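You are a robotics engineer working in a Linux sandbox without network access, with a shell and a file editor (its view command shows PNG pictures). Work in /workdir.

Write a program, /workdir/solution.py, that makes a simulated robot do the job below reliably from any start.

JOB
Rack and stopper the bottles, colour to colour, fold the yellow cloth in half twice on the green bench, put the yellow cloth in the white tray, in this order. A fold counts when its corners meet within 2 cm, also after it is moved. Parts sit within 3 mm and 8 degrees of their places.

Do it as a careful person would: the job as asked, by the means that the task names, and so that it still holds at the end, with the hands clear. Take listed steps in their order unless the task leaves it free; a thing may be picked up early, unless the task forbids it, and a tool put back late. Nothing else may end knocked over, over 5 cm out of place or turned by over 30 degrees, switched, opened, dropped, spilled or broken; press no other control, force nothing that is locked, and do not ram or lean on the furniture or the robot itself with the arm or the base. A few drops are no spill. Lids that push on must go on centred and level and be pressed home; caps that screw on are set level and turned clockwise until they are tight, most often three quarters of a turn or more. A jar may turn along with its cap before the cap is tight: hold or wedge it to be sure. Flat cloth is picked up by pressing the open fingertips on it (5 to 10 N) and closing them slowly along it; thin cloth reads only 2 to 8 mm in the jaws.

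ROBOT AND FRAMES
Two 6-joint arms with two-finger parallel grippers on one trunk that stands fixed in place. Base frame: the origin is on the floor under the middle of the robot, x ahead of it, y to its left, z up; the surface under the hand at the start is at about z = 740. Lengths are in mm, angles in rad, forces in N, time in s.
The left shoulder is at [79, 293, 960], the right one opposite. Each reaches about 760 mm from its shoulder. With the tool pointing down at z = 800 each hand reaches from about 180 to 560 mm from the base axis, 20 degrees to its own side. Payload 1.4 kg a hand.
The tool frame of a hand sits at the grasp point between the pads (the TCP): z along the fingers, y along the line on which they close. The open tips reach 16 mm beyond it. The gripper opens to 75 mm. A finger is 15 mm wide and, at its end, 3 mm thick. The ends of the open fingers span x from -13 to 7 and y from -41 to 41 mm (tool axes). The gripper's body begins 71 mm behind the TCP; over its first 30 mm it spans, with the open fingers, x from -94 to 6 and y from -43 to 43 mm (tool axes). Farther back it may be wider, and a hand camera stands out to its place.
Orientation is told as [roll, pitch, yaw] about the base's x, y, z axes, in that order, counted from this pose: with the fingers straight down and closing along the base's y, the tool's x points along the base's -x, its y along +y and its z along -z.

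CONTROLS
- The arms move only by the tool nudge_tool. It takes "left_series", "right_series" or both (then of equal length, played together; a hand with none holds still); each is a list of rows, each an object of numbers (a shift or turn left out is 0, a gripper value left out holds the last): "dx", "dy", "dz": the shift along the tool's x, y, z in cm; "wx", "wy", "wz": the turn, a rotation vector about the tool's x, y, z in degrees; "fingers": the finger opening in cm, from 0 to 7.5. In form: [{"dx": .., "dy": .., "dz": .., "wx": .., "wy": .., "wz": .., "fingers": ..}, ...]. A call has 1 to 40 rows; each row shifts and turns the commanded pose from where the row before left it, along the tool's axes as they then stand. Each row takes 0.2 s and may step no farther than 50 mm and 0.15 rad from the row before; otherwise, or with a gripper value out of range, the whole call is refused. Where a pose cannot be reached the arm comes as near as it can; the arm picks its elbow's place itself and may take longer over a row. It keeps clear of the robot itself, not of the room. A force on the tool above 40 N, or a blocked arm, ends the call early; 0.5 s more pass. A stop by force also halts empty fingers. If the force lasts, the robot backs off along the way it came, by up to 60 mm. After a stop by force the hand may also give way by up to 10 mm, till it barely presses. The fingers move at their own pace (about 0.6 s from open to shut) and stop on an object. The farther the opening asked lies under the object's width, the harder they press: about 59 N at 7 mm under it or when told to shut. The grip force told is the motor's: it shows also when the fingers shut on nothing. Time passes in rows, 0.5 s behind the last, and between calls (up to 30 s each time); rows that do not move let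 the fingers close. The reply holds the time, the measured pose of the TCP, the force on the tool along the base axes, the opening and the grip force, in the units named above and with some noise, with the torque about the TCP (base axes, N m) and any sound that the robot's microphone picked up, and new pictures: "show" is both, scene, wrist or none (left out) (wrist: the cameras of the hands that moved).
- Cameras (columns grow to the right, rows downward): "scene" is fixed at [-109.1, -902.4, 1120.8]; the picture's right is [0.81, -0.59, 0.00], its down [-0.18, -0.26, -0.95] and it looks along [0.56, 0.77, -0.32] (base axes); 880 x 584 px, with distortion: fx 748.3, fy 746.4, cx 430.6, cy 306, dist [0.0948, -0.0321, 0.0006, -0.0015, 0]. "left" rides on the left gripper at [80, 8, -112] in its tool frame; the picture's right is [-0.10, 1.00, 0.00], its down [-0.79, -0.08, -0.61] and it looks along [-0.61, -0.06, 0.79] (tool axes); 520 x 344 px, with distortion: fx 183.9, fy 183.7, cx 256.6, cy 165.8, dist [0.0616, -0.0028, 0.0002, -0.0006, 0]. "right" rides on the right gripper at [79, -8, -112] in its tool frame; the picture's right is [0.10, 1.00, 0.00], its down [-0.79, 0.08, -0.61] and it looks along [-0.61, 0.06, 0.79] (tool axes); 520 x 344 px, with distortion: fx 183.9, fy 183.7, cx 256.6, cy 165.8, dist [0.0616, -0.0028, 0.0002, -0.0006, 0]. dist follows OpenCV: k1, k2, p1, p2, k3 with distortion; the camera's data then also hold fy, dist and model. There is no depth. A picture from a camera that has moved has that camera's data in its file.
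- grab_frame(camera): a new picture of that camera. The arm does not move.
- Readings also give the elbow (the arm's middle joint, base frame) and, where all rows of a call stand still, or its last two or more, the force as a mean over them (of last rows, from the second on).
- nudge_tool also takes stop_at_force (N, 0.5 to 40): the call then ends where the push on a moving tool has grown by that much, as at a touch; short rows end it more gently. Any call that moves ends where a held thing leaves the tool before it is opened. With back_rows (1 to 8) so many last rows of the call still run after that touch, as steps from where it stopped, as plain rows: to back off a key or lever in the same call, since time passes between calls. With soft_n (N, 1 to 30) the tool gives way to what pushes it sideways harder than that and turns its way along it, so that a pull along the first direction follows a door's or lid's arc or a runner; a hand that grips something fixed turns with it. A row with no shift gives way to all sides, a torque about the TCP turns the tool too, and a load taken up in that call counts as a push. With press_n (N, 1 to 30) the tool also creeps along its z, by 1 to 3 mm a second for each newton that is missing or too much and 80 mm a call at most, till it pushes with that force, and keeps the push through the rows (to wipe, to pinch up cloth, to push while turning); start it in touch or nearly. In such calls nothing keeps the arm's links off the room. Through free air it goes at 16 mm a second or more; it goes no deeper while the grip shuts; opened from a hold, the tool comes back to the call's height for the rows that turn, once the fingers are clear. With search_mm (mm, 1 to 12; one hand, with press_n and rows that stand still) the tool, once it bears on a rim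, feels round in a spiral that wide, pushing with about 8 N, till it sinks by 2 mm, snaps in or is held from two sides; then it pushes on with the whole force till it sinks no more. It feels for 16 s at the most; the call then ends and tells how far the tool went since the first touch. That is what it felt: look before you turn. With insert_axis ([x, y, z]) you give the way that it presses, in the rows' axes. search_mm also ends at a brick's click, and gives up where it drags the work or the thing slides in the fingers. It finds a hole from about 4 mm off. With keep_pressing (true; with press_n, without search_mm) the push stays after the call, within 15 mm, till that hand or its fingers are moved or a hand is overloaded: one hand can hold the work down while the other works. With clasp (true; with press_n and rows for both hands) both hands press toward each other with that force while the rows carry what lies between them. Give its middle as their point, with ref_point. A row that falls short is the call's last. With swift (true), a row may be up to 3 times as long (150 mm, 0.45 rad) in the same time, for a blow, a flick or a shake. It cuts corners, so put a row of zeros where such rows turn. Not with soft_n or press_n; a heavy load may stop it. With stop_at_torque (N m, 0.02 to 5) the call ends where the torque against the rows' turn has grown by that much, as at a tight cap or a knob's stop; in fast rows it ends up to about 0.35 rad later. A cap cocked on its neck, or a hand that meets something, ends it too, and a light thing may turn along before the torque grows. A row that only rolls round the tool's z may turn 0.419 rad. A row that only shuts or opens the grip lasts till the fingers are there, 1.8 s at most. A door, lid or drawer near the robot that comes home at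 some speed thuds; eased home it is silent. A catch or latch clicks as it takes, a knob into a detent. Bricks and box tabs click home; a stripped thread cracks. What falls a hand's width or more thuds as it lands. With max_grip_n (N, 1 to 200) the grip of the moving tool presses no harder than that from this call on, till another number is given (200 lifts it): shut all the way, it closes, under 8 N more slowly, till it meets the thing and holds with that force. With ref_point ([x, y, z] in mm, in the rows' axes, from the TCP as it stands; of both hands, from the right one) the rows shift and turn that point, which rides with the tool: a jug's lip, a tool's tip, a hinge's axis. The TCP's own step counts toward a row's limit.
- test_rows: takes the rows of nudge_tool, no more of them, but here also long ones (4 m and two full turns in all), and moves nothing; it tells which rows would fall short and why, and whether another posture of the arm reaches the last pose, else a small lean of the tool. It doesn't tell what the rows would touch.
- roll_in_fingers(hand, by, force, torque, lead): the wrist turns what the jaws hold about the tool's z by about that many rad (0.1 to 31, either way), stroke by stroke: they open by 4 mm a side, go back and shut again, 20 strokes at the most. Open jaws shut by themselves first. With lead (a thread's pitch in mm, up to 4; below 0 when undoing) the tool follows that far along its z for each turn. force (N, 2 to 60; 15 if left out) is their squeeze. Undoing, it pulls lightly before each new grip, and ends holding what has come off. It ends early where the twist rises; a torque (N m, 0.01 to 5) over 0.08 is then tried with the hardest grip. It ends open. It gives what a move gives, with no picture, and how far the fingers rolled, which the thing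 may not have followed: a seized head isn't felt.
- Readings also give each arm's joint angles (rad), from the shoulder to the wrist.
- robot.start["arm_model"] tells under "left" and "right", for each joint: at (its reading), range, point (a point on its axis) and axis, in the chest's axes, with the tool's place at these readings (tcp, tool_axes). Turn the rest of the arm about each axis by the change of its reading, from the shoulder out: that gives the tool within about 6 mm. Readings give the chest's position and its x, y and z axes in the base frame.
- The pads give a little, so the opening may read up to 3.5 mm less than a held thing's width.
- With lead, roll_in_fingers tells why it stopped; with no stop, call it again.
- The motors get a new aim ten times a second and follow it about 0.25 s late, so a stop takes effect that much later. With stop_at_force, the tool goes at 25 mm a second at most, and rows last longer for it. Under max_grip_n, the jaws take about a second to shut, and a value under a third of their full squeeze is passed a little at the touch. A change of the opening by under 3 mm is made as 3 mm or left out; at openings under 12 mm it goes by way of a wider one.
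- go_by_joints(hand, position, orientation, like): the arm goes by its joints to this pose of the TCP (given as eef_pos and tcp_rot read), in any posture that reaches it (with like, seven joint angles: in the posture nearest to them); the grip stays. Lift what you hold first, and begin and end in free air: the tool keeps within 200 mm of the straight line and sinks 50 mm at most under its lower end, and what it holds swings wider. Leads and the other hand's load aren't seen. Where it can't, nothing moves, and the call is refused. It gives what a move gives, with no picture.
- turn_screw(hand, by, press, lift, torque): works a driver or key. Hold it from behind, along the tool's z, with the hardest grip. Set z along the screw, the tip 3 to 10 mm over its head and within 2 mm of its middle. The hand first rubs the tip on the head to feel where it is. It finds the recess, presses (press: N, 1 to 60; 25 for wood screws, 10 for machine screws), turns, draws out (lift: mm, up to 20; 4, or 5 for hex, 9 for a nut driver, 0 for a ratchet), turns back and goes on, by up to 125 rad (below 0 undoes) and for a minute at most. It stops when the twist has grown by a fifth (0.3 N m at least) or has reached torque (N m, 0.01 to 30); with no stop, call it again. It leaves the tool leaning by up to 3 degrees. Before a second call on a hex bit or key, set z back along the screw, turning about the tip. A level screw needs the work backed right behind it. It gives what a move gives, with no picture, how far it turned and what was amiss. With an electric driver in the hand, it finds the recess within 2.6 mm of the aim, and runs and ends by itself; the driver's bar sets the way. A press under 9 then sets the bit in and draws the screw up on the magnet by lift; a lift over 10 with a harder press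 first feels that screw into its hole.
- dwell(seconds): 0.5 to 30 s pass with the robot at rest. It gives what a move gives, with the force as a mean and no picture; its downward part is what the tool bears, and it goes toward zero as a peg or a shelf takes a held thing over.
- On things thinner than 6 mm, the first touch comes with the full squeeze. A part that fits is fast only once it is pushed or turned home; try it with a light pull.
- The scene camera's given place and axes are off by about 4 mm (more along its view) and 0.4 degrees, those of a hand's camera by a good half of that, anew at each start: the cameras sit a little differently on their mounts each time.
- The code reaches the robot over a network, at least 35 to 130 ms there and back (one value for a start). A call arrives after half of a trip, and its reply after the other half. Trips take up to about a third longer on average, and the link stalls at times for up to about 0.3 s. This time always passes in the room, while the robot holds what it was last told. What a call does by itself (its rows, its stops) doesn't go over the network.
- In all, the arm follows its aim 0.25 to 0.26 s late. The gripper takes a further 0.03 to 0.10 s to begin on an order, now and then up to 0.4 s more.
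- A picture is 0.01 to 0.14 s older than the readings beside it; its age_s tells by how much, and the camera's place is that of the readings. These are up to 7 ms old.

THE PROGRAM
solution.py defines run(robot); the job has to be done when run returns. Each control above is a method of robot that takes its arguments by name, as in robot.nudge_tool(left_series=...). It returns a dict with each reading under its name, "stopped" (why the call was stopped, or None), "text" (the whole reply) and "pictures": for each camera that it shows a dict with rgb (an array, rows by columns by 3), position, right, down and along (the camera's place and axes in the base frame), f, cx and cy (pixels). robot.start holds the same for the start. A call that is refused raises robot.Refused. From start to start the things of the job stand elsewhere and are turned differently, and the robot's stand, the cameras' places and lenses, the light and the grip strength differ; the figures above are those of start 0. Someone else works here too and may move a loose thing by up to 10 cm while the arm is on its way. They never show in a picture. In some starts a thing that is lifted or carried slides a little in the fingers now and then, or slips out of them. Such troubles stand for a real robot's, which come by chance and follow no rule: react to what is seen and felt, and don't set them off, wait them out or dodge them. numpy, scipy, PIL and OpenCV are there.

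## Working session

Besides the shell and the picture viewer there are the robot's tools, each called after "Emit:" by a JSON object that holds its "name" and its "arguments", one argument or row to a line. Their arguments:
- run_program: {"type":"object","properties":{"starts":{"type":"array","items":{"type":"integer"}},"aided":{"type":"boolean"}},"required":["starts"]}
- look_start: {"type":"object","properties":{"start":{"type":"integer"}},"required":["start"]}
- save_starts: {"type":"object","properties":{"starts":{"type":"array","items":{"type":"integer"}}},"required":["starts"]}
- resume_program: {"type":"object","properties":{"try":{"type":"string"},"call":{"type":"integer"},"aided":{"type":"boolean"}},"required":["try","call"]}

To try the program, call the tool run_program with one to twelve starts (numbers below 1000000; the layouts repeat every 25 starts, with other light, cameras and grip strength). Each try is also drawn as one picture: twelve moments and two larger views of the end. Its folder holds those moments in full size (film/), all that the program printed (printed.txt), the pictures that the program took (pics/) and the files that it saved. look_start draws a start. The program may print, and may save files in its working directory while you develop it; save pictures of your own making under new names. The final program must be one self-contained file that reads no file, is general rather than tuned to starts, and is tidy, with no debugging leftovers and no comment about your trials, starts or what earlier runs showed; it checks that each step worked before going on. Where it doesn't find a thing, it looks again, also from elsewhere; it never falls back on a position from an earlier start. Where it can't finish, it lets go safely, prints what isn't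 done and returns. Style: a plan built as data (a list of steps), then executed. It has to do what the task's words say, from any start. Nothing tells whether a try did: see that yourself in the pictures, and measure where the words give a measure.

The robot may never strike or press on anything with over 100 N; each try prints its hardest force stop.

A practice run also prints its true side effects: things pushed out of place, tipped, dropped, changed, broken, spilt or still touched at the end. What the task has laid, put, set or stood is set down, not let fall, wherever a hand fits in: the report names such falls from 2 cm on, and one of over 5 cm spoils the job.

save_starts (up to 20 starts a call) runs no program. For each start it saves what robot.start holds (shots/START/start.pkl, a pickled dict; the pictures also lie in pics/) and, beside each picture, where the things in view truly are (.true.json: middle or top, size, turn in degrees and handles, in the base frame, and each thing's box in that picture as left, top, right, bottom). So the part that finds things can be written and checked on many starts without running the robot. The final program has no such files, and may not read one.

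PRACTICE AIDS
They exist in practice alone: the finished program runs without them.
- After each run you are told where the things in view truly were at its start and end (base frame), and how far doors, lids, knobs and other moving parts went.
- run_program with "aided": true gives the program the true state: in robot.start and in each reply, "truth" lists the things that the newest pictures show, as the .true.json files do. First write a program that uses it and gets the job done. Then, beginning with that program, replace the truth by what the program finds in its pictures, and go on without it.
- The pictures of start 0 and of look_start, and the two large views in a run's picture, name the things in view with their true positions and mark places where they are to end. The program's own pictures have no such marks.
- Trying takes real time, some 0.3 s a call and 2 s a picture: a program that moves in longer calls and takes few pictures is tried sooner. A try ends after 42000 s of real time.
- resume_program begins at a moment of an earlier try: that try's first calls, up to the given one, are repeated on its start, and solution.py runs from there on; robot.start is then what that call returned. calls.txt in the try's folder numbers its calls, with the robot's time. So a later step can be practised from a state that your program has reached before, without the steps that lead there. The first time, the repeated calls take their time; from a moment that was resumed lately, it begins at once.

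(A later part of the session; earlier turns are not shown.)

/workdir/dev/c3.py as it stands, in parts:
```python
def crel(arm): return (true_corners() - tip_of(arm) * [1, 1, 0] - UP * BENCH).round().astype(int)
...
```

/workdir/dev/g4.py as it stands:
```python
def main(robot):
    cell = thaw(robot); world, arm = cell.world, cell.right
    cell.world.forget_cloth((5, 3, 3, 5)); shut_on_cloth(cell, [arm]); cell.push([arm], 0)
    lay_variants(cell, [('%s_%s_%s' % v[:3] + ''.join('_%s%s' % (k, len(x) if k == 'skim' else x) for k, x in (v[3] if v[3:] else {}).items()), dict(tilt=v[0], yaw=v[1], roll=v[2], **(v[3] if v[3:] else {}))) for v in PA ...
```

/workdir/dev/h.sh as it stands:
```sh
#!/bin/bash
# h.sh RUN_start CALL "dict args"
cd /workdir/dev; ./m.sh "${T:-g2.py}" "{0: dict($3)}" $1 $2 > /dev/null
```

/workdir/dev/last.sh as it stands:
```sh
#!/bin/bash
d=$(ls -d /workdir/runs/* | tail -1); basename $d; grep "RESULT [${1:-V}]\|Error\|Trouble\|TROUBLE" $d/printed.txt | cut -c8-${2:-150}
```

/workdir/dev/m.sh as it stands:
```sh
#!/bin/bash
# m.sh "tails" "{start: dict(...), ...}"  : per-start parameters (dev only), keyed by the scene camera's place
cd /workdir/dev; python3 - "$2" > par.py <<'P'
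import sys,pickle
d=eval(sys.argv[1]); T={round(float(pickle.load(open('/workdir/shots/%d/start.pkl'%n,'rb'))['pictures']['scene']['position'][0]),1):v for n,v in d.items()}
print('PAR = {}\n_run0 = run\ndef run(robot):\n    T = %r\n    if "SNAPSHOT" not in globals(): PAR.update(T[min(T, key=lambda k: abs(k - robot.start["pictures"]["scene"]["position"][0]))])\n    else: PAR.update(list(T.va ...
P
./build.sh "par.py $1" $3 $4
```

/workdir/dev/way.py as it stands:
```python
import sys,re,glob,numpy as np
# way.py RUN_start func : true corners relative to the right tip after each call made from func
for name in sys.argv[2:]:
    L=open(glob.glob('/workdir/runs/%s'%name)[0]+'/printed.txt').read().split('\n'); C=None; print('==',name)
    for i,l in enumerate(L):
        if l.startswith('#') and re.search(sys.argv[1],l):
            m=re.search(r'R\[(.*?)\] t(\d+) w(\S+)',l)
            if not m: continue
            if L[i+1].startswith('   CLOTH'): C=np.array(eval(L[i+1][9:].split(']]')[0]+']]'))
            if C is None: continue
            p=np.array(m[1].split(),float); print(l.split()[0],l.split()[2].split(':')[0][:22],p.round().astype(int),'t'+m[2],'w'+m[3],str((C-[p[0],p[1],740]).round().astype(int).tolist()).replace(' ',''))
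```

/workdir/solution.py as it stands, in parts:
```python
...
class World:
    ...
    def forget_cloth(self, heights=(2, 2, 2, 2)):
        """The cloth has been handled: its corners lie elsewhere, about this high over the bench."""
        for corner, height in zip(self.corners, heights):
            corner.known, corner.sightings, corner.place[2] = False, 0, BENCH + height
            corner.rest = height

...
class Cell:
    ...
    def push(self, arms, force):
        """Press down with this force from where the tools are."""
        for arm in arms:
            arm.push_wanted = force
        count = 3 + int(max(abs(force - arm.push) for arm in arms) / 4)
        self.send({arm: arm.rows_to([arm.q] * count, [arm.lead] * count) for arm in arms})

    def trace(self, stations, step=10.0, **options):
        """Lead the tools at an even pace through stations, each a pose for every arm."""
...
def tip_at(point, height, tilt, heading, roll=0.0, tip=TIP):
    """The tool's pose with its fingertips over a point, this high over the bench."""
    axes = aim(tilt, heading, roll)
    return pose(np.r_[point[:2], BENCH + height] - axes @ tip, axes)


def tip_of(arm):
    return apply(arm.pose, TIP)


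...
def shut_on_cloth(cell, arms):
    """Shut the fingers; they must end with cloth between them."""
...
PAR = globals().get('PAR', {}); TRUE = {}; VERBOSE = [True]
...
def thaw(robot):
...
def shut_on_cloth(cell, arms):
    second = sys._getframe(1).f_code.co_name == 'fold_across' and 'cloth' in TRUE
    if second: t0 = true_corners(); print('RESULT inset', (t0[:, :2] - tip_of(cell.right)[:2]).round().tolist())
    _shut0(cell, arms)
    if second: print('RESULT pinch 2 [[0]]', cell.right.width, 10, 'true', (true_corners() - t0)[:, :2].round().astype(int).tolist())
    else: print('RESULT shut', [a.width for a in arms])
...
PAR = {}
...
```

Emit:
{"name": "resume_program", "arguments": {
  "try": "089_start33",
  "call": 66,
  "aided": true
}}

```text
start 33: the program ran to its end; ended at 231 s after 26 calls; force stops 0; side effects: bottle cloth is still touched; picture: runs/090_start33/film.png
truly, at the start (base frame, mm): bottle rack middle [440.0, 210.0, 753.0], turned -90.0 degrees; red density bottle middle [632.0, 119.0, 783.0], turned -90.0 degrees; red stopper middle [562.0, 191.0, 765.0], turned -90.0 degrees; blue density bottle middle [631.0, 263.0, 783.0], turned -90.0 degrees; blue stopper middle [562.0, 119.0, 765.0], turned -90.0 degrees; black density bottle middle [632.0, 191.0, 783.0], turned -90.0 degrees; black stopper middle [561.0, 263.0, 765.0], turned -90.0 degrees; yellow cloth middle [514.0, -110.0, 741.0], its own corners [[367.0, -276.0, 741.0], [664.0, -279.0, 742.0], [662.0, 60.0, 741.0], [364.0, 56.0, 746.0]], 100% lying open; green bench top [520.0, -110.0, 740.0], turned -90.0 degrees; cloth tray top [510.0, -440.0, 744.0], turned -90.0 degrees; white tray middle [510.0, -440.0, 752.0], turned -90.0 degrees
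truly, at the end (base frame, mm): bottle rack middle [440.0, 210.0, 753.0], turned -90.0 degrees; red density bottle middle [632.0, 119.0, 783.0], turned -90.0 degrees; red stopper middle [562.0, 191.0, 765.0], turned -90.0 degrees; blue density bottle middle [631.0, 263.0, 783.0], turned -90.0 degrees; blue stopper middle [562.0, 119.0, 765.0], turned -90.0 degrees; black density bottle middle [632.0, 191.0, 783.0], turned -90.0 degrees; black stopper middle [561.0, 263.0, 765.0], turned -90.0 degrees; yellow cloth middle [392.0, -177.0, 745.0], its own corners [[487.0, -131.0, 742.0], [487.0, -133.0, 741.0], [489.0, -128.0, 744.0], [486.0, -127.0, 743.0]], 26% lying open; green bench top [520.0, -110.0, 740.0], turned -90.0 degrees; cloth tray top [510.0, -440.0, 744.0], turned -90.0 degrees; white tray middle [510.0, -440.0, 752.0], turned -90.0 degrees; density bottle leaflet middle [800.0, -125.0, 873.0], turned -88.0 degrees
```

```bash
cd /workdir/dev; ./last.sh; T="c3.py g4.py" ./h.sh 089_start37 66 "v=[(26,8,22),(26,8,40),(22,15,45),(26,18,30),(30,10,15),(26,8,40,dict(step=5))]"
```

```text
090_start33
VAR 26_8_22 t26 hang [[95,-23,61],[95,-11,68]] w3.4 [[-1,-6,-1],[2,-9,-2],[1,1,1]] FAR 10
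VAR 26_8_40 t26 hang [[90,-18,53],[93,-10,70]] w3.4 [[-4,-2,-1],[-2,-4,-2],[2,-1,1]] FAR 6
VAR 22_15_45 t22 hang [[85,-3,48],[91,17,67]] w3.4 [[-3,-1,-1],[-2,-3,-2],[3,-2,1]] FAR 6
VAR 26_18_30 t26 hang [[95,-7,63],[98,2,76]] w3.4 [[3,-5,-1],[4,-8,-2],[2,-1,1]] FAR 9
VAR 30_10_15 t30 hang [[99,-35,73],[101,-23,82]] w3.4 [[5,-7,0],[5,-12,-2],[1,0,2]] FAR 13
VAR 26_8_40_step5 t26 hang [[87,-25,55],[90,-17,71]] w3.4 [[1,-4,-1],[1,-6,-2],[3,-1,1]] FAR 6
```

Emit:
{"name": "resume_program", "arguments": {
  "try": "089_start37",
  "call": 66,
  "aided": true
}}

```text
start 37: the program ran to its end; ended at 239 s after 26 calls; force stops 0; side effects: bottle cloth is still touched; picture: runs/091_start37/film.png
truly, at the start (base frame, mm): bottle rack middle [440.0, 260.0, 753.0], turned -90.0 degrees; red density bottle middle [644.0, 195.0, 783.0], turned -89.0 degrees; red stopper middle [573.0, 266.0, 765.0], turned -89.0 degrees; blue density bottle middle [642.0, 339.0, 783.0], turned -89.0 degrees; blue stopper middle [574.0, 194.0, 765.0], turned -89.0 degrees; black density bottle middle [643.0, 267.0, 783.0], turned -89.0 degrees; black stopper middle [572.0, 338.0, 765.0], turned -89.0 degrees; yellow cloth middle [514.0, -60.0, 741.0], its own corners [[367.0, -226.0, 741.0], [664.0, -229.0, 742.0], [662.0, 110.0, 741.0], [364.0, 106.0, 746.0]], 100% lying open; green bench top [520.0, -60.0, 740.0], turned -90.0 degrees; cloth tray top [510.0, -390.0, 744.0], turned -90.0 degrees; white tray middle [510.0, -390.0, 752.0], turned -90.0 degrees
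truly, at the end (base frame, mm): bottle rack middle [440.0, 260.0, 753.0], turned -90.0 degrees; red density bottle middle [644.0, 195.0, 783.0], turned -89.0 degrees; red stopper middle [573.0, 266.0, 765.0], turned -89.0 degrees; blue density bottle middle [642.0, 339.0, 783.0], turned -89.0 degrees; blue stopper middle [574.0, 194.0, 765.0], turned -89.0 degrees; black density bottle middle [643.0, 267.0, 783.0], turned -89.0 degrees; black stopper middle [572.0, 338.0, 765.0], turned -89.0 degrees; yellow cloth middle [388.0, -123.0, 745.0], its own corners [[482.0, -77.0, 742.0], [482.0, -79.0, 741.0], [483.0, -73.0, 744.0], [481.0, -71.0, 742.0]], 26% lying open; green bench top [520.0, -60.0, 740.0], turned -90.0 degrees; cloth tray top [510.0, -390.0, 744.0], turned -90.0 degrees; white tray middle [510.0, -390.0, 752.0], turned -90.0 degrees; density bottle leaflet middle [791.0, -77.0, 873.0], turned -89.0 degrees
```

```bash
cd /workdir/dev; ./last.sh
```

```text
091_start37
VAR 26_8_22 t26 hang [[96,-31,59],[96,-15,66]] w3.3 [[-3,-6,-2],[2,-10,-3],[1,1,1]] FAR 12
VAR 26_8_40 t26 hang [[91,-28,58],[92,-16,72]] w3.3 [[-2,-4,-1],[0,-6,-2],[2,-2,2]] FAR 6
VAR 22_15_45 t22 hang [[85,-15,50],[90,10,65]] w3.3 [[-2,-4,-2],[0,-5,-3],[2,-2,1]] FAR 6
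VAR 26_18_30 t26 hang [[97,-19,61],[99,-4,73]] w3.3 [[3,-6,-1],[4,-9,-2],[1,0,2]] FAR 10
VAR 30_10_15 t30 hang [[97,-46,76],[102,-27,84]] w3.3 [[5,-8,0],[6,-10,-2],[2,1,2]] FAR 12
VAR 26_8_40_step5 t26 hang [[87,-34,54],[93,-18,68]] w3.3 [[1,-6,0],[1,-8,-1],[2,-2,2]] FAR 8
```

```bash
cd /workdir/dev; T="c3.py g4.py" ./h.sh 089_start33 66 "v=[(26,8,40),(26,8,40),(26,8,40)]"
```

```text
(no output)
```

Emit:
{"name": "resume_program", "arguments": {
  "try": "089_start33",
  "call": 66,
  "aided": true
}}

```text
start 33: the program ran to its end; ended at 172 s after 14 calls; force stops 0; side effects: bottle cloth is still touched; picture: runs/092_start33/film.png
truly, at the start (base frame, mm): bottle rack middle [440.0, 210.0, 753.0], turned -90.0 degrees; red density bottle middle [632.0, 119.0, 783.0], turned -90.0 degrees; red stopper middle [562.0, 191.0, 765.0], turned -90.0 degrees; blue density bottle middle [631.0, 263.0, 783.0], turned -90.0 degrees; blue stopper middle [562.0, 119.0, 765.0], turned -90.0 degrees; black density bottle middle [632.0, 191.0, 783.0], turned -90.0 degrees; black stopper middle [561.0, 263.0, 765.0], turned -90.0 degrees; yellow cloth middle [514.0, -110.0, 741.0], its own corners [[367.0, -276.0, 741.0], [664.0, -279.0, 742.0], [662.0, 60.0, 741.0], [364.0, 56.0, 746.0]], 100% lying open; green bench top [520.0, -110.0, 740.0], turned -90.0 degrees; cloth tray top [510.0, -440.0, 744.0], turned -90.0 degrees; white tray middle [510.0, -440.0, 752.0], turned -90.0 degrees
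truly, at the end (base frame, mm): bottle rack middle [440.0, 210.0, 753.0], turned -90.0 degrees; red density bottle middle [632.0, 119.0, 783.0], turned -90.0 degrees; red stopper middle [562.0, 191.0, 765.0], turned -90.0 degrees; blue density bottle middle [631.0, 263.0, 783.0], turned -90.0 degrees; blue stopper middle [562.0, 119.0, 765.0], turned -90.0 degrees; black density bottle middle [632.0, 191.0, 783.0], turned -90.0 degrees; black stopper middle [561.0, 263.0, 765.0], turned -90.0 degrees; yellow cloth middle [389.0, -176.0, 745.0], its own corners [[483.0, -130.0, 741.0], [442.0, -149.0, 741.0], [485.0, -127.0, 742.0], [483.0, -125.0, 741.0]], 25% lying open; green bench top [520.0, -110.0, 740.0], turned -90.0 degrees; cloth tray top [510.0, -440.0, 744.0], turned -90.0 degrees; white tray middle [510.0, -440.0, 752.0], turned -90.0 degrees; density bottle leaflet middle [800.0, -125.0, 873.0], turned -88.0 degrees
```

```bash
cd /workdir/dev; ./last.sh; T="c3.py g4.py" ./h.sh 089_start37 66 "v=[(26,8,40),(26,8,40),(26,8,40)]"
```

```text
092_start33
VAR 26_8_40 t26 hang [[86,-24,55],[87,-15,68]] w3.4 [[-4,-3,-1],[-42,-24,-1],[3,-4,0]] FAR 49
VAR 26_8_40 t26 hang [[52,-30,64],[91,-13,69]] w3.4 [[0,-4,0],[-41,-24,0],[2,-2,1]] FAR 48
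VAR 26_8_40 t26 hang [[50,-28,63],[92,-12,70]] w3.4 [[0,-5,0],[-41,-24,0],[2,-2,1]] FAR 48
```

Emit:
{"name": "resume_program", "arguments": {
  "try": "089_start37",
  "call": 66,
  "aided": true
}}

```text
start 37: the program ran to its end; ended at 179 s after 14 calls; force stops 0; side effects: bottle cloth is still touched; picture: runs/093_start37/film.png
truly, at the start (base frame, mm): bottle rack middle [440.0, 260.0, 753.0], turned -90.0 degrees; red density bottle middle [644.0, 195.0, 783.0], turned -89.0 degrees; red stopper middle [573.0, 266.0, 765.0], turned -89.0 degrees; blue density bottle middle [642.0, 339.0, 783.0], turned -89.0 degrees; blue stopper middle [574.0, 194.0, 765.0], turned -89.0 degrees; black density bottle middle [643.0, 267.0, 783.0], turned -89.0 degrees; black stopper middle [572.0, 338.0, 765.0], turned -89.0 degrees; yellow cloth middle [514.0, -60.0, 741.0], its own corners [[367.0, -226.0, 741.0], [664.0, -229.0, 742.0], [662.0, 110.0, 741.0], [364.0, 106.0, 746.0]], 100% lying open; green bench top [520.0, -60.0, 740.0], turned -90.0 degrees; cloth tray top [510.0, -390.0, 744.0], turned -90.0 degrees; white tray middle [510.0, -390.0, 752.0], turned -90.0 degrees
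truly, at the end (base frame, mm): bottle rack middle [440.0, 260.0, 753.0], turned -90.0 degrees; red density bottle middle [644.0, 195.0, 783.0], turned -89.0 degrees; red stopper middle [573.0, 266.0, 765.0], turned -89.0 degrees; blue density bottle middle [642.0, 339.0, 783.0], turned -89.0 degrees; blue stopper middle [574.0, 194.0, 765.0], turned -89.0 degrees; black density bottle middle [643.0, 267.0, 783.0], turned -89.0 degrees; black stopper middle [572.0, 338.0, 765.0], turned -89.0 degrees; yellow cloth middle [386.0, -125.0, 745.0], its own corners [[479.0, -79.0, 742.0], [480.0, -81.0, 741.0], [482.0, -75.0, 744.0], [480.0, -73.0, 742.0]], 26% lying open; green bench top [520.0, -60.0, 740.0], turned -90.0 degrees; cloth tray top [510.0, -390.0, 744.0], turned -90.0 degrees; white tray middle [510.0, -390.0, 752.0], turned -90.0 degrees; density bottle leaflet middle [791.0, -77.0, 873.0], turned -89.0 degrees
```

```bash
cd /workdir/dev; ./last.sh; for s in 25 26 27 28 31 32 33 34 35 37 39; do python3 way.py 'trace<fold_across' 089_start$s | sed -n 2p | sed "s/^/$s /" | cut -d' ' -f1,4-; done
```

```text
093_start37
VAR 26_8_40 t26 hang [[88,-31,57],[87,-18,68]] w3.3 [[-3,-6,-1],[2,-9,-2],[2,-3,2]] FAR 9
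VAR 26_8_40 t26 hang [[85,-37,58],[91,-20,72]] w3.3 [[-1,-6,-1],[1,-7,-2],[3,-3,2]] FAR 7
VAR 26_8_40 t26 hang [[85,-35,53],[90,-20,67]] w3.3 [[-1,-6,0],[0,-8,-1],[2,-2,2]] FAR 8
25 [389  -4 938] t46 w3.0 [[80,-10,49],[83,-20,50],[73,0,59],[66,-1,47]]
26 [391 141 941] t46 w3.1 [[81,-8,53],[82,-19,53],[85,6,63],[80,1,55]]
27 [386  93 938] t46 w3.6 [[85,-11,51],[88,-21,53],[99,3,70],[88,-2,54]]
28 [387  48 939] t46 w3.1 [[82,-10,50],[84,-20,51],[81,2,59],[79,-6,52]]
31 [385 142 937] t45 w3.4 [[81,-15,46],[88,-27,52],[86,-14,63],[76,-6,46]]
32 [387 190 937] t46 w6.0 [[71,34,38],[75,25,39],[84,23,52],[72,34,40]]
33 [393  39 939] t46 w3.4 [[84,-7,53],[86,-15,54],[86,-7,68],[79,-3,52]]
34 [383 135 938] t46 w4.0 [[74,14,39],[77,6,40],[89,3,59],[71,18,40]]
35 [387  90 942] t46 w4.1 [[89,-6,56],[90,-14,56],[91,-8,70],[85,-2,54]]
37 [386  93 940] t46 w3.3 [[86,-11,54],[88,-22,56],[93,1,70],[87,0,56]]
39 [386  -7 937] t46 w3.2 [[82,-5,50],[84,-15,50],[84,-1,60],[78,-1,49]]
```

```bash
cd /workdir/dev
cat > g6.py <<'E'
def main(robot):
    cell = thaw(robot); world, arm = cell.world, cell.right
    cell.world.forget_cloth((5, 3, 3, 5)); shut_on_cloth(cell, [arm]); cell.push([arm], 0); point = tip_of(arm)[:2]
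    for k, (tilt, yaw, roll) in enumerate(PAR['v']):
        up = [tip_at(point, 30, 10, 0), tip_at(point + [0, 20], 120, tilt, 0, 10)] if k == 0 else []
        cell.trace([{arm: s} for s in up + [tip_at(point + [0, y], h, tilt, yaw, r) for y, h, r in ((70, 198, min(30, roll)), (170, 198, roll), (165, 188, roll))]], step=9 if k == 0 else 14)
        o = ['%d,%d,%d' % tuple(crel(arm)[1])]
        for s in (.25, .45, .55, .62, .69, .76, .83, .9):
            cell.trace([{arm: tip_at(point + [0, 165 - 210 * s], 188 - 70 * s, tilt, yaw, roll)}], step=9)
            c = crel(arm); o.append('%d,%d,%d' % tuple(c[1]))
            if c[1, 2] < 3 and c[1, 1] - c[0, 1] < -18: break
        print('RESULT VAR', (tilt, yaw, roll), ' '.join(o), 'd', (c[1] - c[0])[:2])
E
T="c3.py g6.py" ./h.sh 089_start33 66 "v=[(26,8,22),(26,18,30),(22,15,45),(26,20,10),(26,8,0),(20,8,22),(32,20,22),(26,30,22),(26,8,40)]"; grep -c SNAPSHOT ../solution.py
```

```text
3
```

Emit:
{"name": "resume_program", "arguments": {
  "try": "089_start33",
  "call": 66,
  "aided": true
}}

```text
start 33: the program ran to its end; ended at 246 s after 79 calls; force stops 0; side effects: bottle cloth is still touched; picture: runs/094_start33/film.png
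truly, at the start (base frame, mm): bottle rack middle [440.0, 210.0, 753.0], turned -90.0 degrees; red density bottle middle [632.0, 119.0, 783.0], turned -90.0 degrees; red stopper middle [562.0, 191.0, 765.0], turned -90.0 degrees; blue density bottle middle [631.0, 263.0, 783.0], turned -90.0 degrees; blue stopper middle [562.0, 119.0, 765.0], turned -90.0 degrees; black density bottle middle [632.0, 191.0, 783.0], turned -90.0 degrees; black stopper middle [561.0, 263.0, 765.0], turned -90.0 degrees; yellow cloth middle [514.0, -110.0, 741.0], its own corners [[367.0, -276.0, 741.0], [664.0, -279.0, 742.0], [662.0, 60.0, 741.0], [364.0, 56.0, 746.0]], 100% lying open; green bench top [520.0, -110.0, 740.0], turned -90.0 degrees; cloth tray top [510.0, -440.0, 744.0], turned -90.0 degrees; white tray middle [510.0, -440.0, 752.0], turned -90.0 degrees
truly, at the end (base frame, mm): bottle rack middle [440.0, 210.0, 753.0], turned -90.0 degrees; red density bottle middle [632.0, 119.0, 783.0], turned -90.0 degrees; red stopper middle [562.0, 191.0, 765.0], turned -90.0 degrees; blue density bottle middle [631.0, 263.0, 783.0], turned -90.0 degrees; blue stopper middle [562.0, 119.0, 765.0], turned -90.0 degrees; black density bottle middle [632.0, 191.0, 783.0], turned -90.0 degrees; black stopper middle [561.0, 263.0, 765.0], turned -90.0 degrees; yellow cloth middle [390.0, -75.0, 804.0], its own corners [[481.0, -80.0, 749.0], [453.0, -111.0, 741.0], [482.0, -83.0, 760.0], [480.0, -78.0, 750.0]], 14% lying open; green bench top [520.0, -110.0, 740.0], turned -90.0 degrees; cloth tray top [510.0, -440.0, 744.0], turned -90.0 degrees; white tray middle [510.0, -440.0, 752.0], turned -90.0 degrees; bottle tray middle [602.0, 191.0, 748.0], turned -90.0 degrees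; density bottle leaflet middle [800.0, -125.0, 873.0], turned -88.0 degrees
```

```bash
cd /workdir/dev; ./last.sh V 200
```

```text
094_start33
VAR (26, 8, 22) 93,-34,62 89,-32,43 85,-34,31 96,-10,24 97,-4,20 97,-4,17 98,3,13 98,10,7 99,14,5 d [ 2 -4]
VAR (26, 18, 30) 94,-9,63 91,-11,41 84,-20,27 82,-14,18 93,13,17 93,14,13 93,20,9 94,24,4 93,32,3 d [ 2 -4]
VAR (22, 15, 45) 81,-11,55 80,-8,32 72,-18,17 76,-2,11 80,14,7 82,16,6 82,25,3 82,34,1 82,40,1 d [ 3 -2]
VAR (26, 20, 10) 103,-7,69 102,-6,51 101,-4,36 103,4,29 103,9,24 103,12,21 102,16,16 103,19,12 102,23,8 d [ 3 -5]
VAR (26, 8, 0) 99,4,66 101,3,50 101,-14,38 101,-10,32 103,-3,27 102,-1,21 101,4,16 103,8,11 102,13,7 d [ 1 -6]
VAR (20, 8, 22) 89,-13,59 85,-15,36 85,-13,22 85,-6,16 86,-3,12 86,4,7 87,9,4 88,16,2 89,23,1 d [ 2 -5]
VAR (32, 20, 22) 104,-23,80 94,-27,49 90,-30,35 84,-29,25 82,-25,19 65,-24,10 56,-21,4 61,-7,1 d [-42 -37]
VAR (26, 30, 22) 97,4,70 93,-5,44 82,-18,28 79,-14,19 66,-15,10 82,6,9 93,30,10 93,34,7 92,37,3 d [ 3 -7]
VAR (26, 8, 40) 83,-30,61 66,-40,34 69,-35,22 63,-32,13 55,-24,5 59,-14,1 d [-28 -31]
```

```bash
cd /workdir; ls dev; cat dev/m6_cloth.py
```

```text
build.sh
c.sh
c1.py
c2.py
c3.py
cal1.py
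cal2.py
cal3.py
cal4.py
cal5.py
cal6.py
dbg.py
e1.py
e10.py
e11.py
e12.py
e13.py
e14.py
e2.py
e3.py
e4.py
e5.py
e5b.py
e6.py
e6b.py
e7.py
e8.py
e9.py
ed.py
f1.py
f2.py
g.sh
g1.py
g2.py
g3.py
g4.py
g5.py
g6.py
h.sh
hooks.py
kin0.py
last.sh
log0.py
m.sh
m1_base.py
m2_vision.py
m3_world.py
m4_motion.py
m5_bottles.py
m6_cloth.py
m7_plan.py
old
p.sh
par.py
plot.py
poses5.pkl
pre.py
qc5.pkl
r.sh
raw.py
s.sh
sh.py
sheet.py
t_a.py
t_b.py
t_c.py
t_f.py
t_f2.py
t_ik.py
t_j.py
t_k.py
t_m.py
t_p.py
t_q.py
t_r.py
t_reach.py
t_s.py
t_w.py
t_x.py
two.py
v.py
v.sh
v3.py
v3.sh
vis0.py
way.py
x_cloth.py


# ---------------------------------------------------------------- the cloth

TIP = np.array([5.0, 0.0, 16.0])
SINGLE_PINCH, DOUBLE_PINCH, SCOOP_OPENING = 42.0, 46.0, 36.0
SIDE_INSET, HEM_INSET, CREASE_INSET = 20.0, 39.0, 44.0
PINCH_TILT, HANG_TILT = 10.0, 26.0
EVERYTHING = ("ring", "bottle", "stopper", "tray", "corner")


def tip_at(point, height, tilt, heading, roll=0.0, tip=TIP):
    """The tool's pose with its fingertips over a point, this high over the bench."""
    axes = aim(tilt, heading, roll)
    return pose(np.r_[point[:2], BENCH + height] - axes @ tip, axes)


def tip_of(arm):
    return apply(arm.pose, TIP)


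def least_tilt(arm, poses_for):
    """The steepest lean of the fingers at which the arm reaches all the poses."""
    for tilt in range(10, 45, 5):
        if all(arm.room(goal) > 14 for goal in poses_for(tilt)):
            return tilt
    raise Trouble(f"the cloth is out of the {arm.side} arm's reach")


def cloth_size(world):
    """The cloth's depth away from the robot and its width."""
    near_right, far_right, far_left, near_left = world.cloth
    return np.linalg.norm([far_right + far_left - near_right - near_left,
                           near_left + far_left - near_right - far_right], axis=1) / 2


def cloth_heading(world):
    near_right, far_right, far_left, near_left = world.cloth
    return bearing(near_left + far_left - near_right - far_right) - 90


def find_tray(cell):
    """Find the white tray and look at it from several sides, which also tells how the right arm is off."""
    arm, tray = cell.right, cell.world["white tray"]
    cell.rise(arm, BENCH + 170)
    for y in (-380, -260, -480, -140):
        cell.move(arm, pose([400, y, BENCH + 210], aim(12, 0)), fingers=75)
        cell.look(arm, EVERYTHING)
        if tray.seen:
            break
    else:
        raise Trouble("cannot find the white tray")
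    for back, left, height, tilt, heading in ((110, -50, 150, 5, 40), (50, 70, 170, 20, -40), (120, 100, 190, 15, 15)):
        goal = pose(tray.foot + [-back, left, height], aim(tilt, heading))
        if arm.room(goal) > 8:
            cell.move(arm, goal)
            cell.look(arm, EVERYTHING)


def find_cloth(cell, arm, looks=1, corners=4):
    """Look at the cloth from one place after another until so many corners, the right ones first, were seen."""
    world, wanted = cell.world, cell.world.corners[:corners]
    for corner in world.corners:
        corner.sightings = 0
    cell.rise(arm, BENCH + 170)
    for ahead, aside in ((20, 0.3), (-10, 0), (50, 0.15), (-40, 0.45), (80, 0), (20, -0.15), (-70, 0.2), (20, 0.6)):
        x, y = world.cloth_edge
        spot = np.array([max(x + ahead, 255), y + aside * (arm.base[1] - y), BENCH + 190])
        goal = pose(spot, aim(20, 0, -np.clip((arm.base[1] - spot[1]) / 25, -15, 15)))
        if arm.room(goal) > 8:
            cell.move(arm, goal, fingers=12)
            rim = cell.look(arm, EVERYTHING).cloth_rim()[0]
            if len(rim):
                world.cloth_rim = rim[:, :2]
                world.cloth_edge = rim[:, 0].min(), (rim[:, 1].min() + rim[:, 1].max()) / 2
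            if all(corner.sightings >= looks for corner in wanted):
                return
    if not all(corner.sightings for corner in wanted):
        raise Trouble("cannot find the corners of the cloth")


def find_cloth_and_tray(cell):
    world = cell.world
    world.forget_cloth()
    world.cloth_edge = world.cloth_edge or tuple(world["blue ring"].foot[:2] - [70, 320])
    cell.park(cell.right)
    find_cloth(cell, cell.left)
    cell.park(cell.left)
    find_tray(cell)
    cell.park(cell.right)


def cloth_is(world, shares, tolerance):
    """Whether the cloth's depth and width are these shares of what they were when it lay open."""
    return np.all(np.abs(cloth_size(world) - world.flat_size * shares) < tolerance)


def check_flat(cell):
    """The cloth must lie open, as a rectangle."""
    world = cell.world
    if not (world.cloth_known and world["white tray"].known):
        raise Trouble("the cloth or the tray was not found")
    near_right, far_right, far_left, near_left = world.cloth
    world.flat_size = cloth_size(world)
    if np.linalg.norm(near_right + far_left - far_right - near_left) > 25 or world.flat_size.min() < 150:
        raise Trouble("the cloth does not lie open")


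def check_halved(cell):
    find_cloth(cell, cell.right)
    if not cloth_is(cell.world, (0.5, 1), (14, 25)):
        raise Trouble("the cloth does not lie folded in half")


def check_quartered(cell):
    """The cloth must reach as far along the second crease, and away from it, as a quarter does."""
    world = cell.world
    find_cloth(cell, cell.right, looks=2, corners=2)
    heading = bearing(world.cloth[1] - world.cloth[0])
    size = np.array([np.linalg.norm(world.cloth[1] - world.cloth[0]),
                     np.max((world.cloth_rim - world.cloth[0]) @ toward(heading + 90))])
    if np.any(np.abs(size - world.flat_size / 2) > 35):
        raise Trouble("the cloth does not lie folded in four")


def check_in_tray(cell):
    """All that is seen of the cloth must lie within the tray's rim."""
    arm, tray = cell.right, cell.world["white tray"]
    cell.rise(arm, BENCH + 170)
    spot = tray.foot + [-90, 20, 190]
    cell.move(arm, pose(spot, aim(15, 0)), fingers=12)
    rim = cell.look(arm, ["tray"]).cloth_rim(BENCH + TRAY_FLOOR + 5)[0]
    inside = np.all(np.abs(apply(inverse(tray.frame), rim)[:, :2]) < TRAY_HALF, axis=1)
    if len(rim) < 100 or inside.mean() < 0.98:
        raise Trouble("the cloth does not lie within the tray")


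def press_on(cell, spots, tilts, opening, force):
    """Set the open fingertips on the cloth and press; spots() tells each hand's point and heading."""
    world, arms = cell.world, list(tilts)
    drift = {arm: np.zeros(2) for arm in arms}

    def goals(height, roll=0):
        return {arm: tip_at(point - drift[arm], height, tilts[arm], heading, -roll * np.sin(np.radians(heading)))
                for arm, (point, heading) in spots().items() if arm in arms}

    for height, roll in ((130, 15), (70, 5), (30, 0)):
        cell.move_both(goals(height, roll), fingers=opening)
        cell.look_both(arms, EVERYTHING)
        if not world.cloth_known:
            raise Trouble("the cloth has moved")
    for attempt in range(8):
        cell.move_both(goals(10), step=10)
        cell.move_both(goals(1), step=4, free=False)
        cell.push(arms, force)
        for arm in arms:
            world.touch(arm, TIP, BENCH + 1.5, 1.5)
        cell.look_both(arms, ["corner"])
        misses = {arm: tip_of(arm)[:2] - point for arm, (point, _) in spots().items()}
        arms = [arm for arm in arms if abs(misses[arm] @ arm.pose[:2, 1]) > 1.8 + 0.2 * attempt
                or np.linalg.norm(misses[arm]) > 7]
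        if not arms:
            return cell.push(list(tilts), force)
        for arm in arms:
            drift[arm] += 0.6 * misses[arm]
        cell.push(arms, 0)
        cell.move_both({arm: shifted(arm.pose, UP * 25) for arm in arms}, step=10)
    raise Trouble("cannot set the fingers on the middle of the cloth")


def shut_on_cloth(cell, arms):
    """Shut the fingers; they must end with cloth between them."""
    for _ in range(3):
        with suppress(Trouble):
            cell.grip(arms, 0, rows=3, max_grip_n=200)
            break
    if not all(1.2 < arm.width < 9 for arm in arms):
        raise Trouble("the fingers did not get hold of the cloth")


def expect_cloth(cell, shares, tolerance):
    """Look for the cloth if it was handled since; it must lie as the step needs it."""
    if not cell.world.cloth_known:
        find_cloth(cell, cell.right)
    if not cloth_is(cell.world, shares, tolerance):
        raise Trouble("the cloth lies rumpled")


def fold_lengthwise(cell):
    """With both hands, lift the cloth by its middle line and lay it down with the crease toward the robot."""
    world, left, right = cell.world, cell.left, cell.right

    def spots():
        near_right, far_right, far_left, near_left = world.cloth
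        heading = cloth_heading(world)
        inward = SIDE_INSET * toward(heading + 90)
        return {left: ((near_left + far_left) / 2 - inward, heading - 90),
                right: ((near_right + far_right) / 2 + inward, heading + 90)}

    def course(arm, point, heading, tilt):
        side = 1 if arm is left else -1
        y = world.cloth[:, 1].mean() + side * span / 2
        return [tip_at(point, 30, tilt, heading), tip_at(point, 100, tilt, heading, 12 * side)] + [
            tip_at((x, y), height, tilt, -90 * side, roll * side) for x, height, roll in
            ((505, 160, 20), (505, 160, 20), (490, 132, 20), (440, 122, 20), (380, 90, 15), (290, 10, 0))]

    expect_cloth(cell, (1, 1), (45, 25))
    cell.park(left, right)
    span = cloth_size(world)[1] - 2 * SIDE_INSET
    tilts = {arm: least_tilt(arm, lambda tilt: course(arm, *spot, tilt)) for arm, spot in spots().items()}
    press_on(cell, spots, tilts, SINGLE_PINCH, 6)
    headings = {arm: heading for arm, (_, heading) in spots().items()}
    span = np.linalg.norm(tip_of(left) - tip_of(right))
    courses = {arm: course(arm, tip_of(arm), headings[arm], tilts[arm]) for arm in tilts}
    world.forget_cloth()
    shut_on_cloth(cell, tilts)
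    cell.push(tilts, 0)
    for station in zip(*courses.values()):
        cell.trace([dict(zip(courses, station))])
    cell.grip(tilts, 24)
    world.forget_cloth((5, 3, 3, 5))
    world.cloth_edge = tuple((tip_of(left) + tip_of(right))[:2] / 2)
    cell.move_both({arm: shifted(arm.pose, UP * 100) for arm in tilts}, step=12)
    cell.look_both(tilts, ["corner"])
    cell.park(left, right)


def fold_across(cell):
    """With the right hand, lift the doubled cloth by its middle and lay it down with the crease to the right."""
    world, arm = cell.world, cell.right

    def spots():
        heading = cloth_heading(world)
        return {arm: (world.cloth[1:3].mean(0) - HEM_INSET * toward(heading), heading)}

    def lift(point, heading):
        """The hand leans as the cloth wants to hang, so that no pleat forms."""
        return [tip_at(point, 30, PINCH_TILT, heading), tip_at(point + [0, 20], 120, HANG_TILT, heading, 10)] + [
            tip_at(point + [0, y], height, HANG_TILT, 8, roll) for y, height, roll in
            ((70, 198, 30), (170, 198, 40), (165, 188, 40))]

    def lay(point):
        """The hanging ends skim the bench until they all trail; only then does the hand come down."""
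        return [tip_at(point - [0, 45], 118, HANG_TILT, 8, 40), tip_at(point - [0, 140], 12, PINCH_TILT, 4, 32)]

    cell.move(cell.left, pose([230, 480, BENCH + 200], aim(10, 30)))
    expect_cloth(cell, (0.5, 1), (20, 60))
    press_on(cell, spots, {arm: PINCH_TILT}, DOUBLE_PINCH, 7)
    heading = cloth_heading(world)
    world.forget_cloth((5, 3, 3, 5))
    shut_on_cloth(cell, [arm])
    cell.push([arm], 0)
    point = tip_of(arm)[:2]
    for stations in (lift(point, heading), lay(point)):
        cell.trace([{arm: station} for station in stations], step=9)
    cell.grip([arm], 24)
    world.forget_cloth((12, 9, 5, 7))
    world.cloth_edge = tuple(tip_of(arm)[:2] + [-75, 80])
    cell.rise(arm, BENCH + 125, step=12)


def scoop(cell, arm, foot, heading, tilt):
    """Slide the lower finger under the raised crease and shut the upper one on it."""
    def lower_tip(width):
        return TIP - [0, width / 2 + 3, 0]

    def at(back, height, width=SCOOP_OPENING):
        return tip_at(foot - back * toward(heading + 90), height, tilt, heading, 35, lower_tip(width))

    cell.move(arm, at(24, 50), fingers=SCOOP_OPENING)
    cell.move(arm, at(24, 8), step=10)
    cell.move(arm, at(24, 0), step=4, free=False)
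    cell.push([arm], 3)
    cell.world.touch(arm, lower_tip(SCOOP_OPENING), BENCH, 0.5)
    cell.push([arm], 0)
    cell.move(arm, at(24, 8), step=4)
    cell.move(arm, at(17, 4), at(0, 2.7), step=4, free=False)
    widths = [*np.linspace(SCOOP_OPENING, 12, 8)[1:], 6, 0]
    postures, leads = arm.plan([at(0, 4 - 2 * width / SCOOP_OPENING, width) for width in widths for _ in range(2)])
    rows, arm.lead = arm.rows_to(postures, leads), leads[-1]
    for row, width in zip(rows[::2], widths):
        row["fingers"] = width / 10
    cell.world.forget_cloth((12, 9, 5, 7))
    with suppress(Trouble):
        cell.send({arm: rows}, max_grip_n=200)
    shut_on_cloth(cell, [arm])


def lay_in_tray(cell):
    """Take the folded cloth by its crease and draw it over the rim into the tray."""
    world, arm, tray = cell.world, cell.right, cell.world["white tray"]
    if not all(corner.known for corner in world.corners[:2]):
        check_quartered(cell)
    near_right, far_right = world.cloth[:2]
    heading = bearing(far_right - near_right)
    foot = far_right - CREASE_INSET * toward(heading) + 8 * toward(heading + 90)
    along = (np.degrees(tray.place[3]) + 45) % 90 - 45
    middle = tray.foot[:2] + (60 - CREASE_INSET) * toward(along)

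    def course(tilt):
        return [tip_at(foot, 40, tilt, heading, 35), tip_at(foot + [0, 50], 120, tilt, heading, 30)] + [
            tip_at(middle + y * toward(along + 90) - x * toward(along), height, tilt, along, roll) for x, y, height, roll in
            ((80, 240, 178, 25), (0, 215, 178, 25), (0, 190, 165, 25), (0, 100, 145, 20), (0, 20, 95, 15), (0, -75, 20, 15))]

    tilt = least_tilt(arm, course)
    scoop(cell, arm, foot, heading, tilt)
    for station in course(tilt):
        cell.trace([{arm: station}], step=10)
    cell.grip([arm], 26)
    world.forget_cloth((13, 13, 8, 8))
    cell.rise(arm, BENCH + 100, step=12)
```

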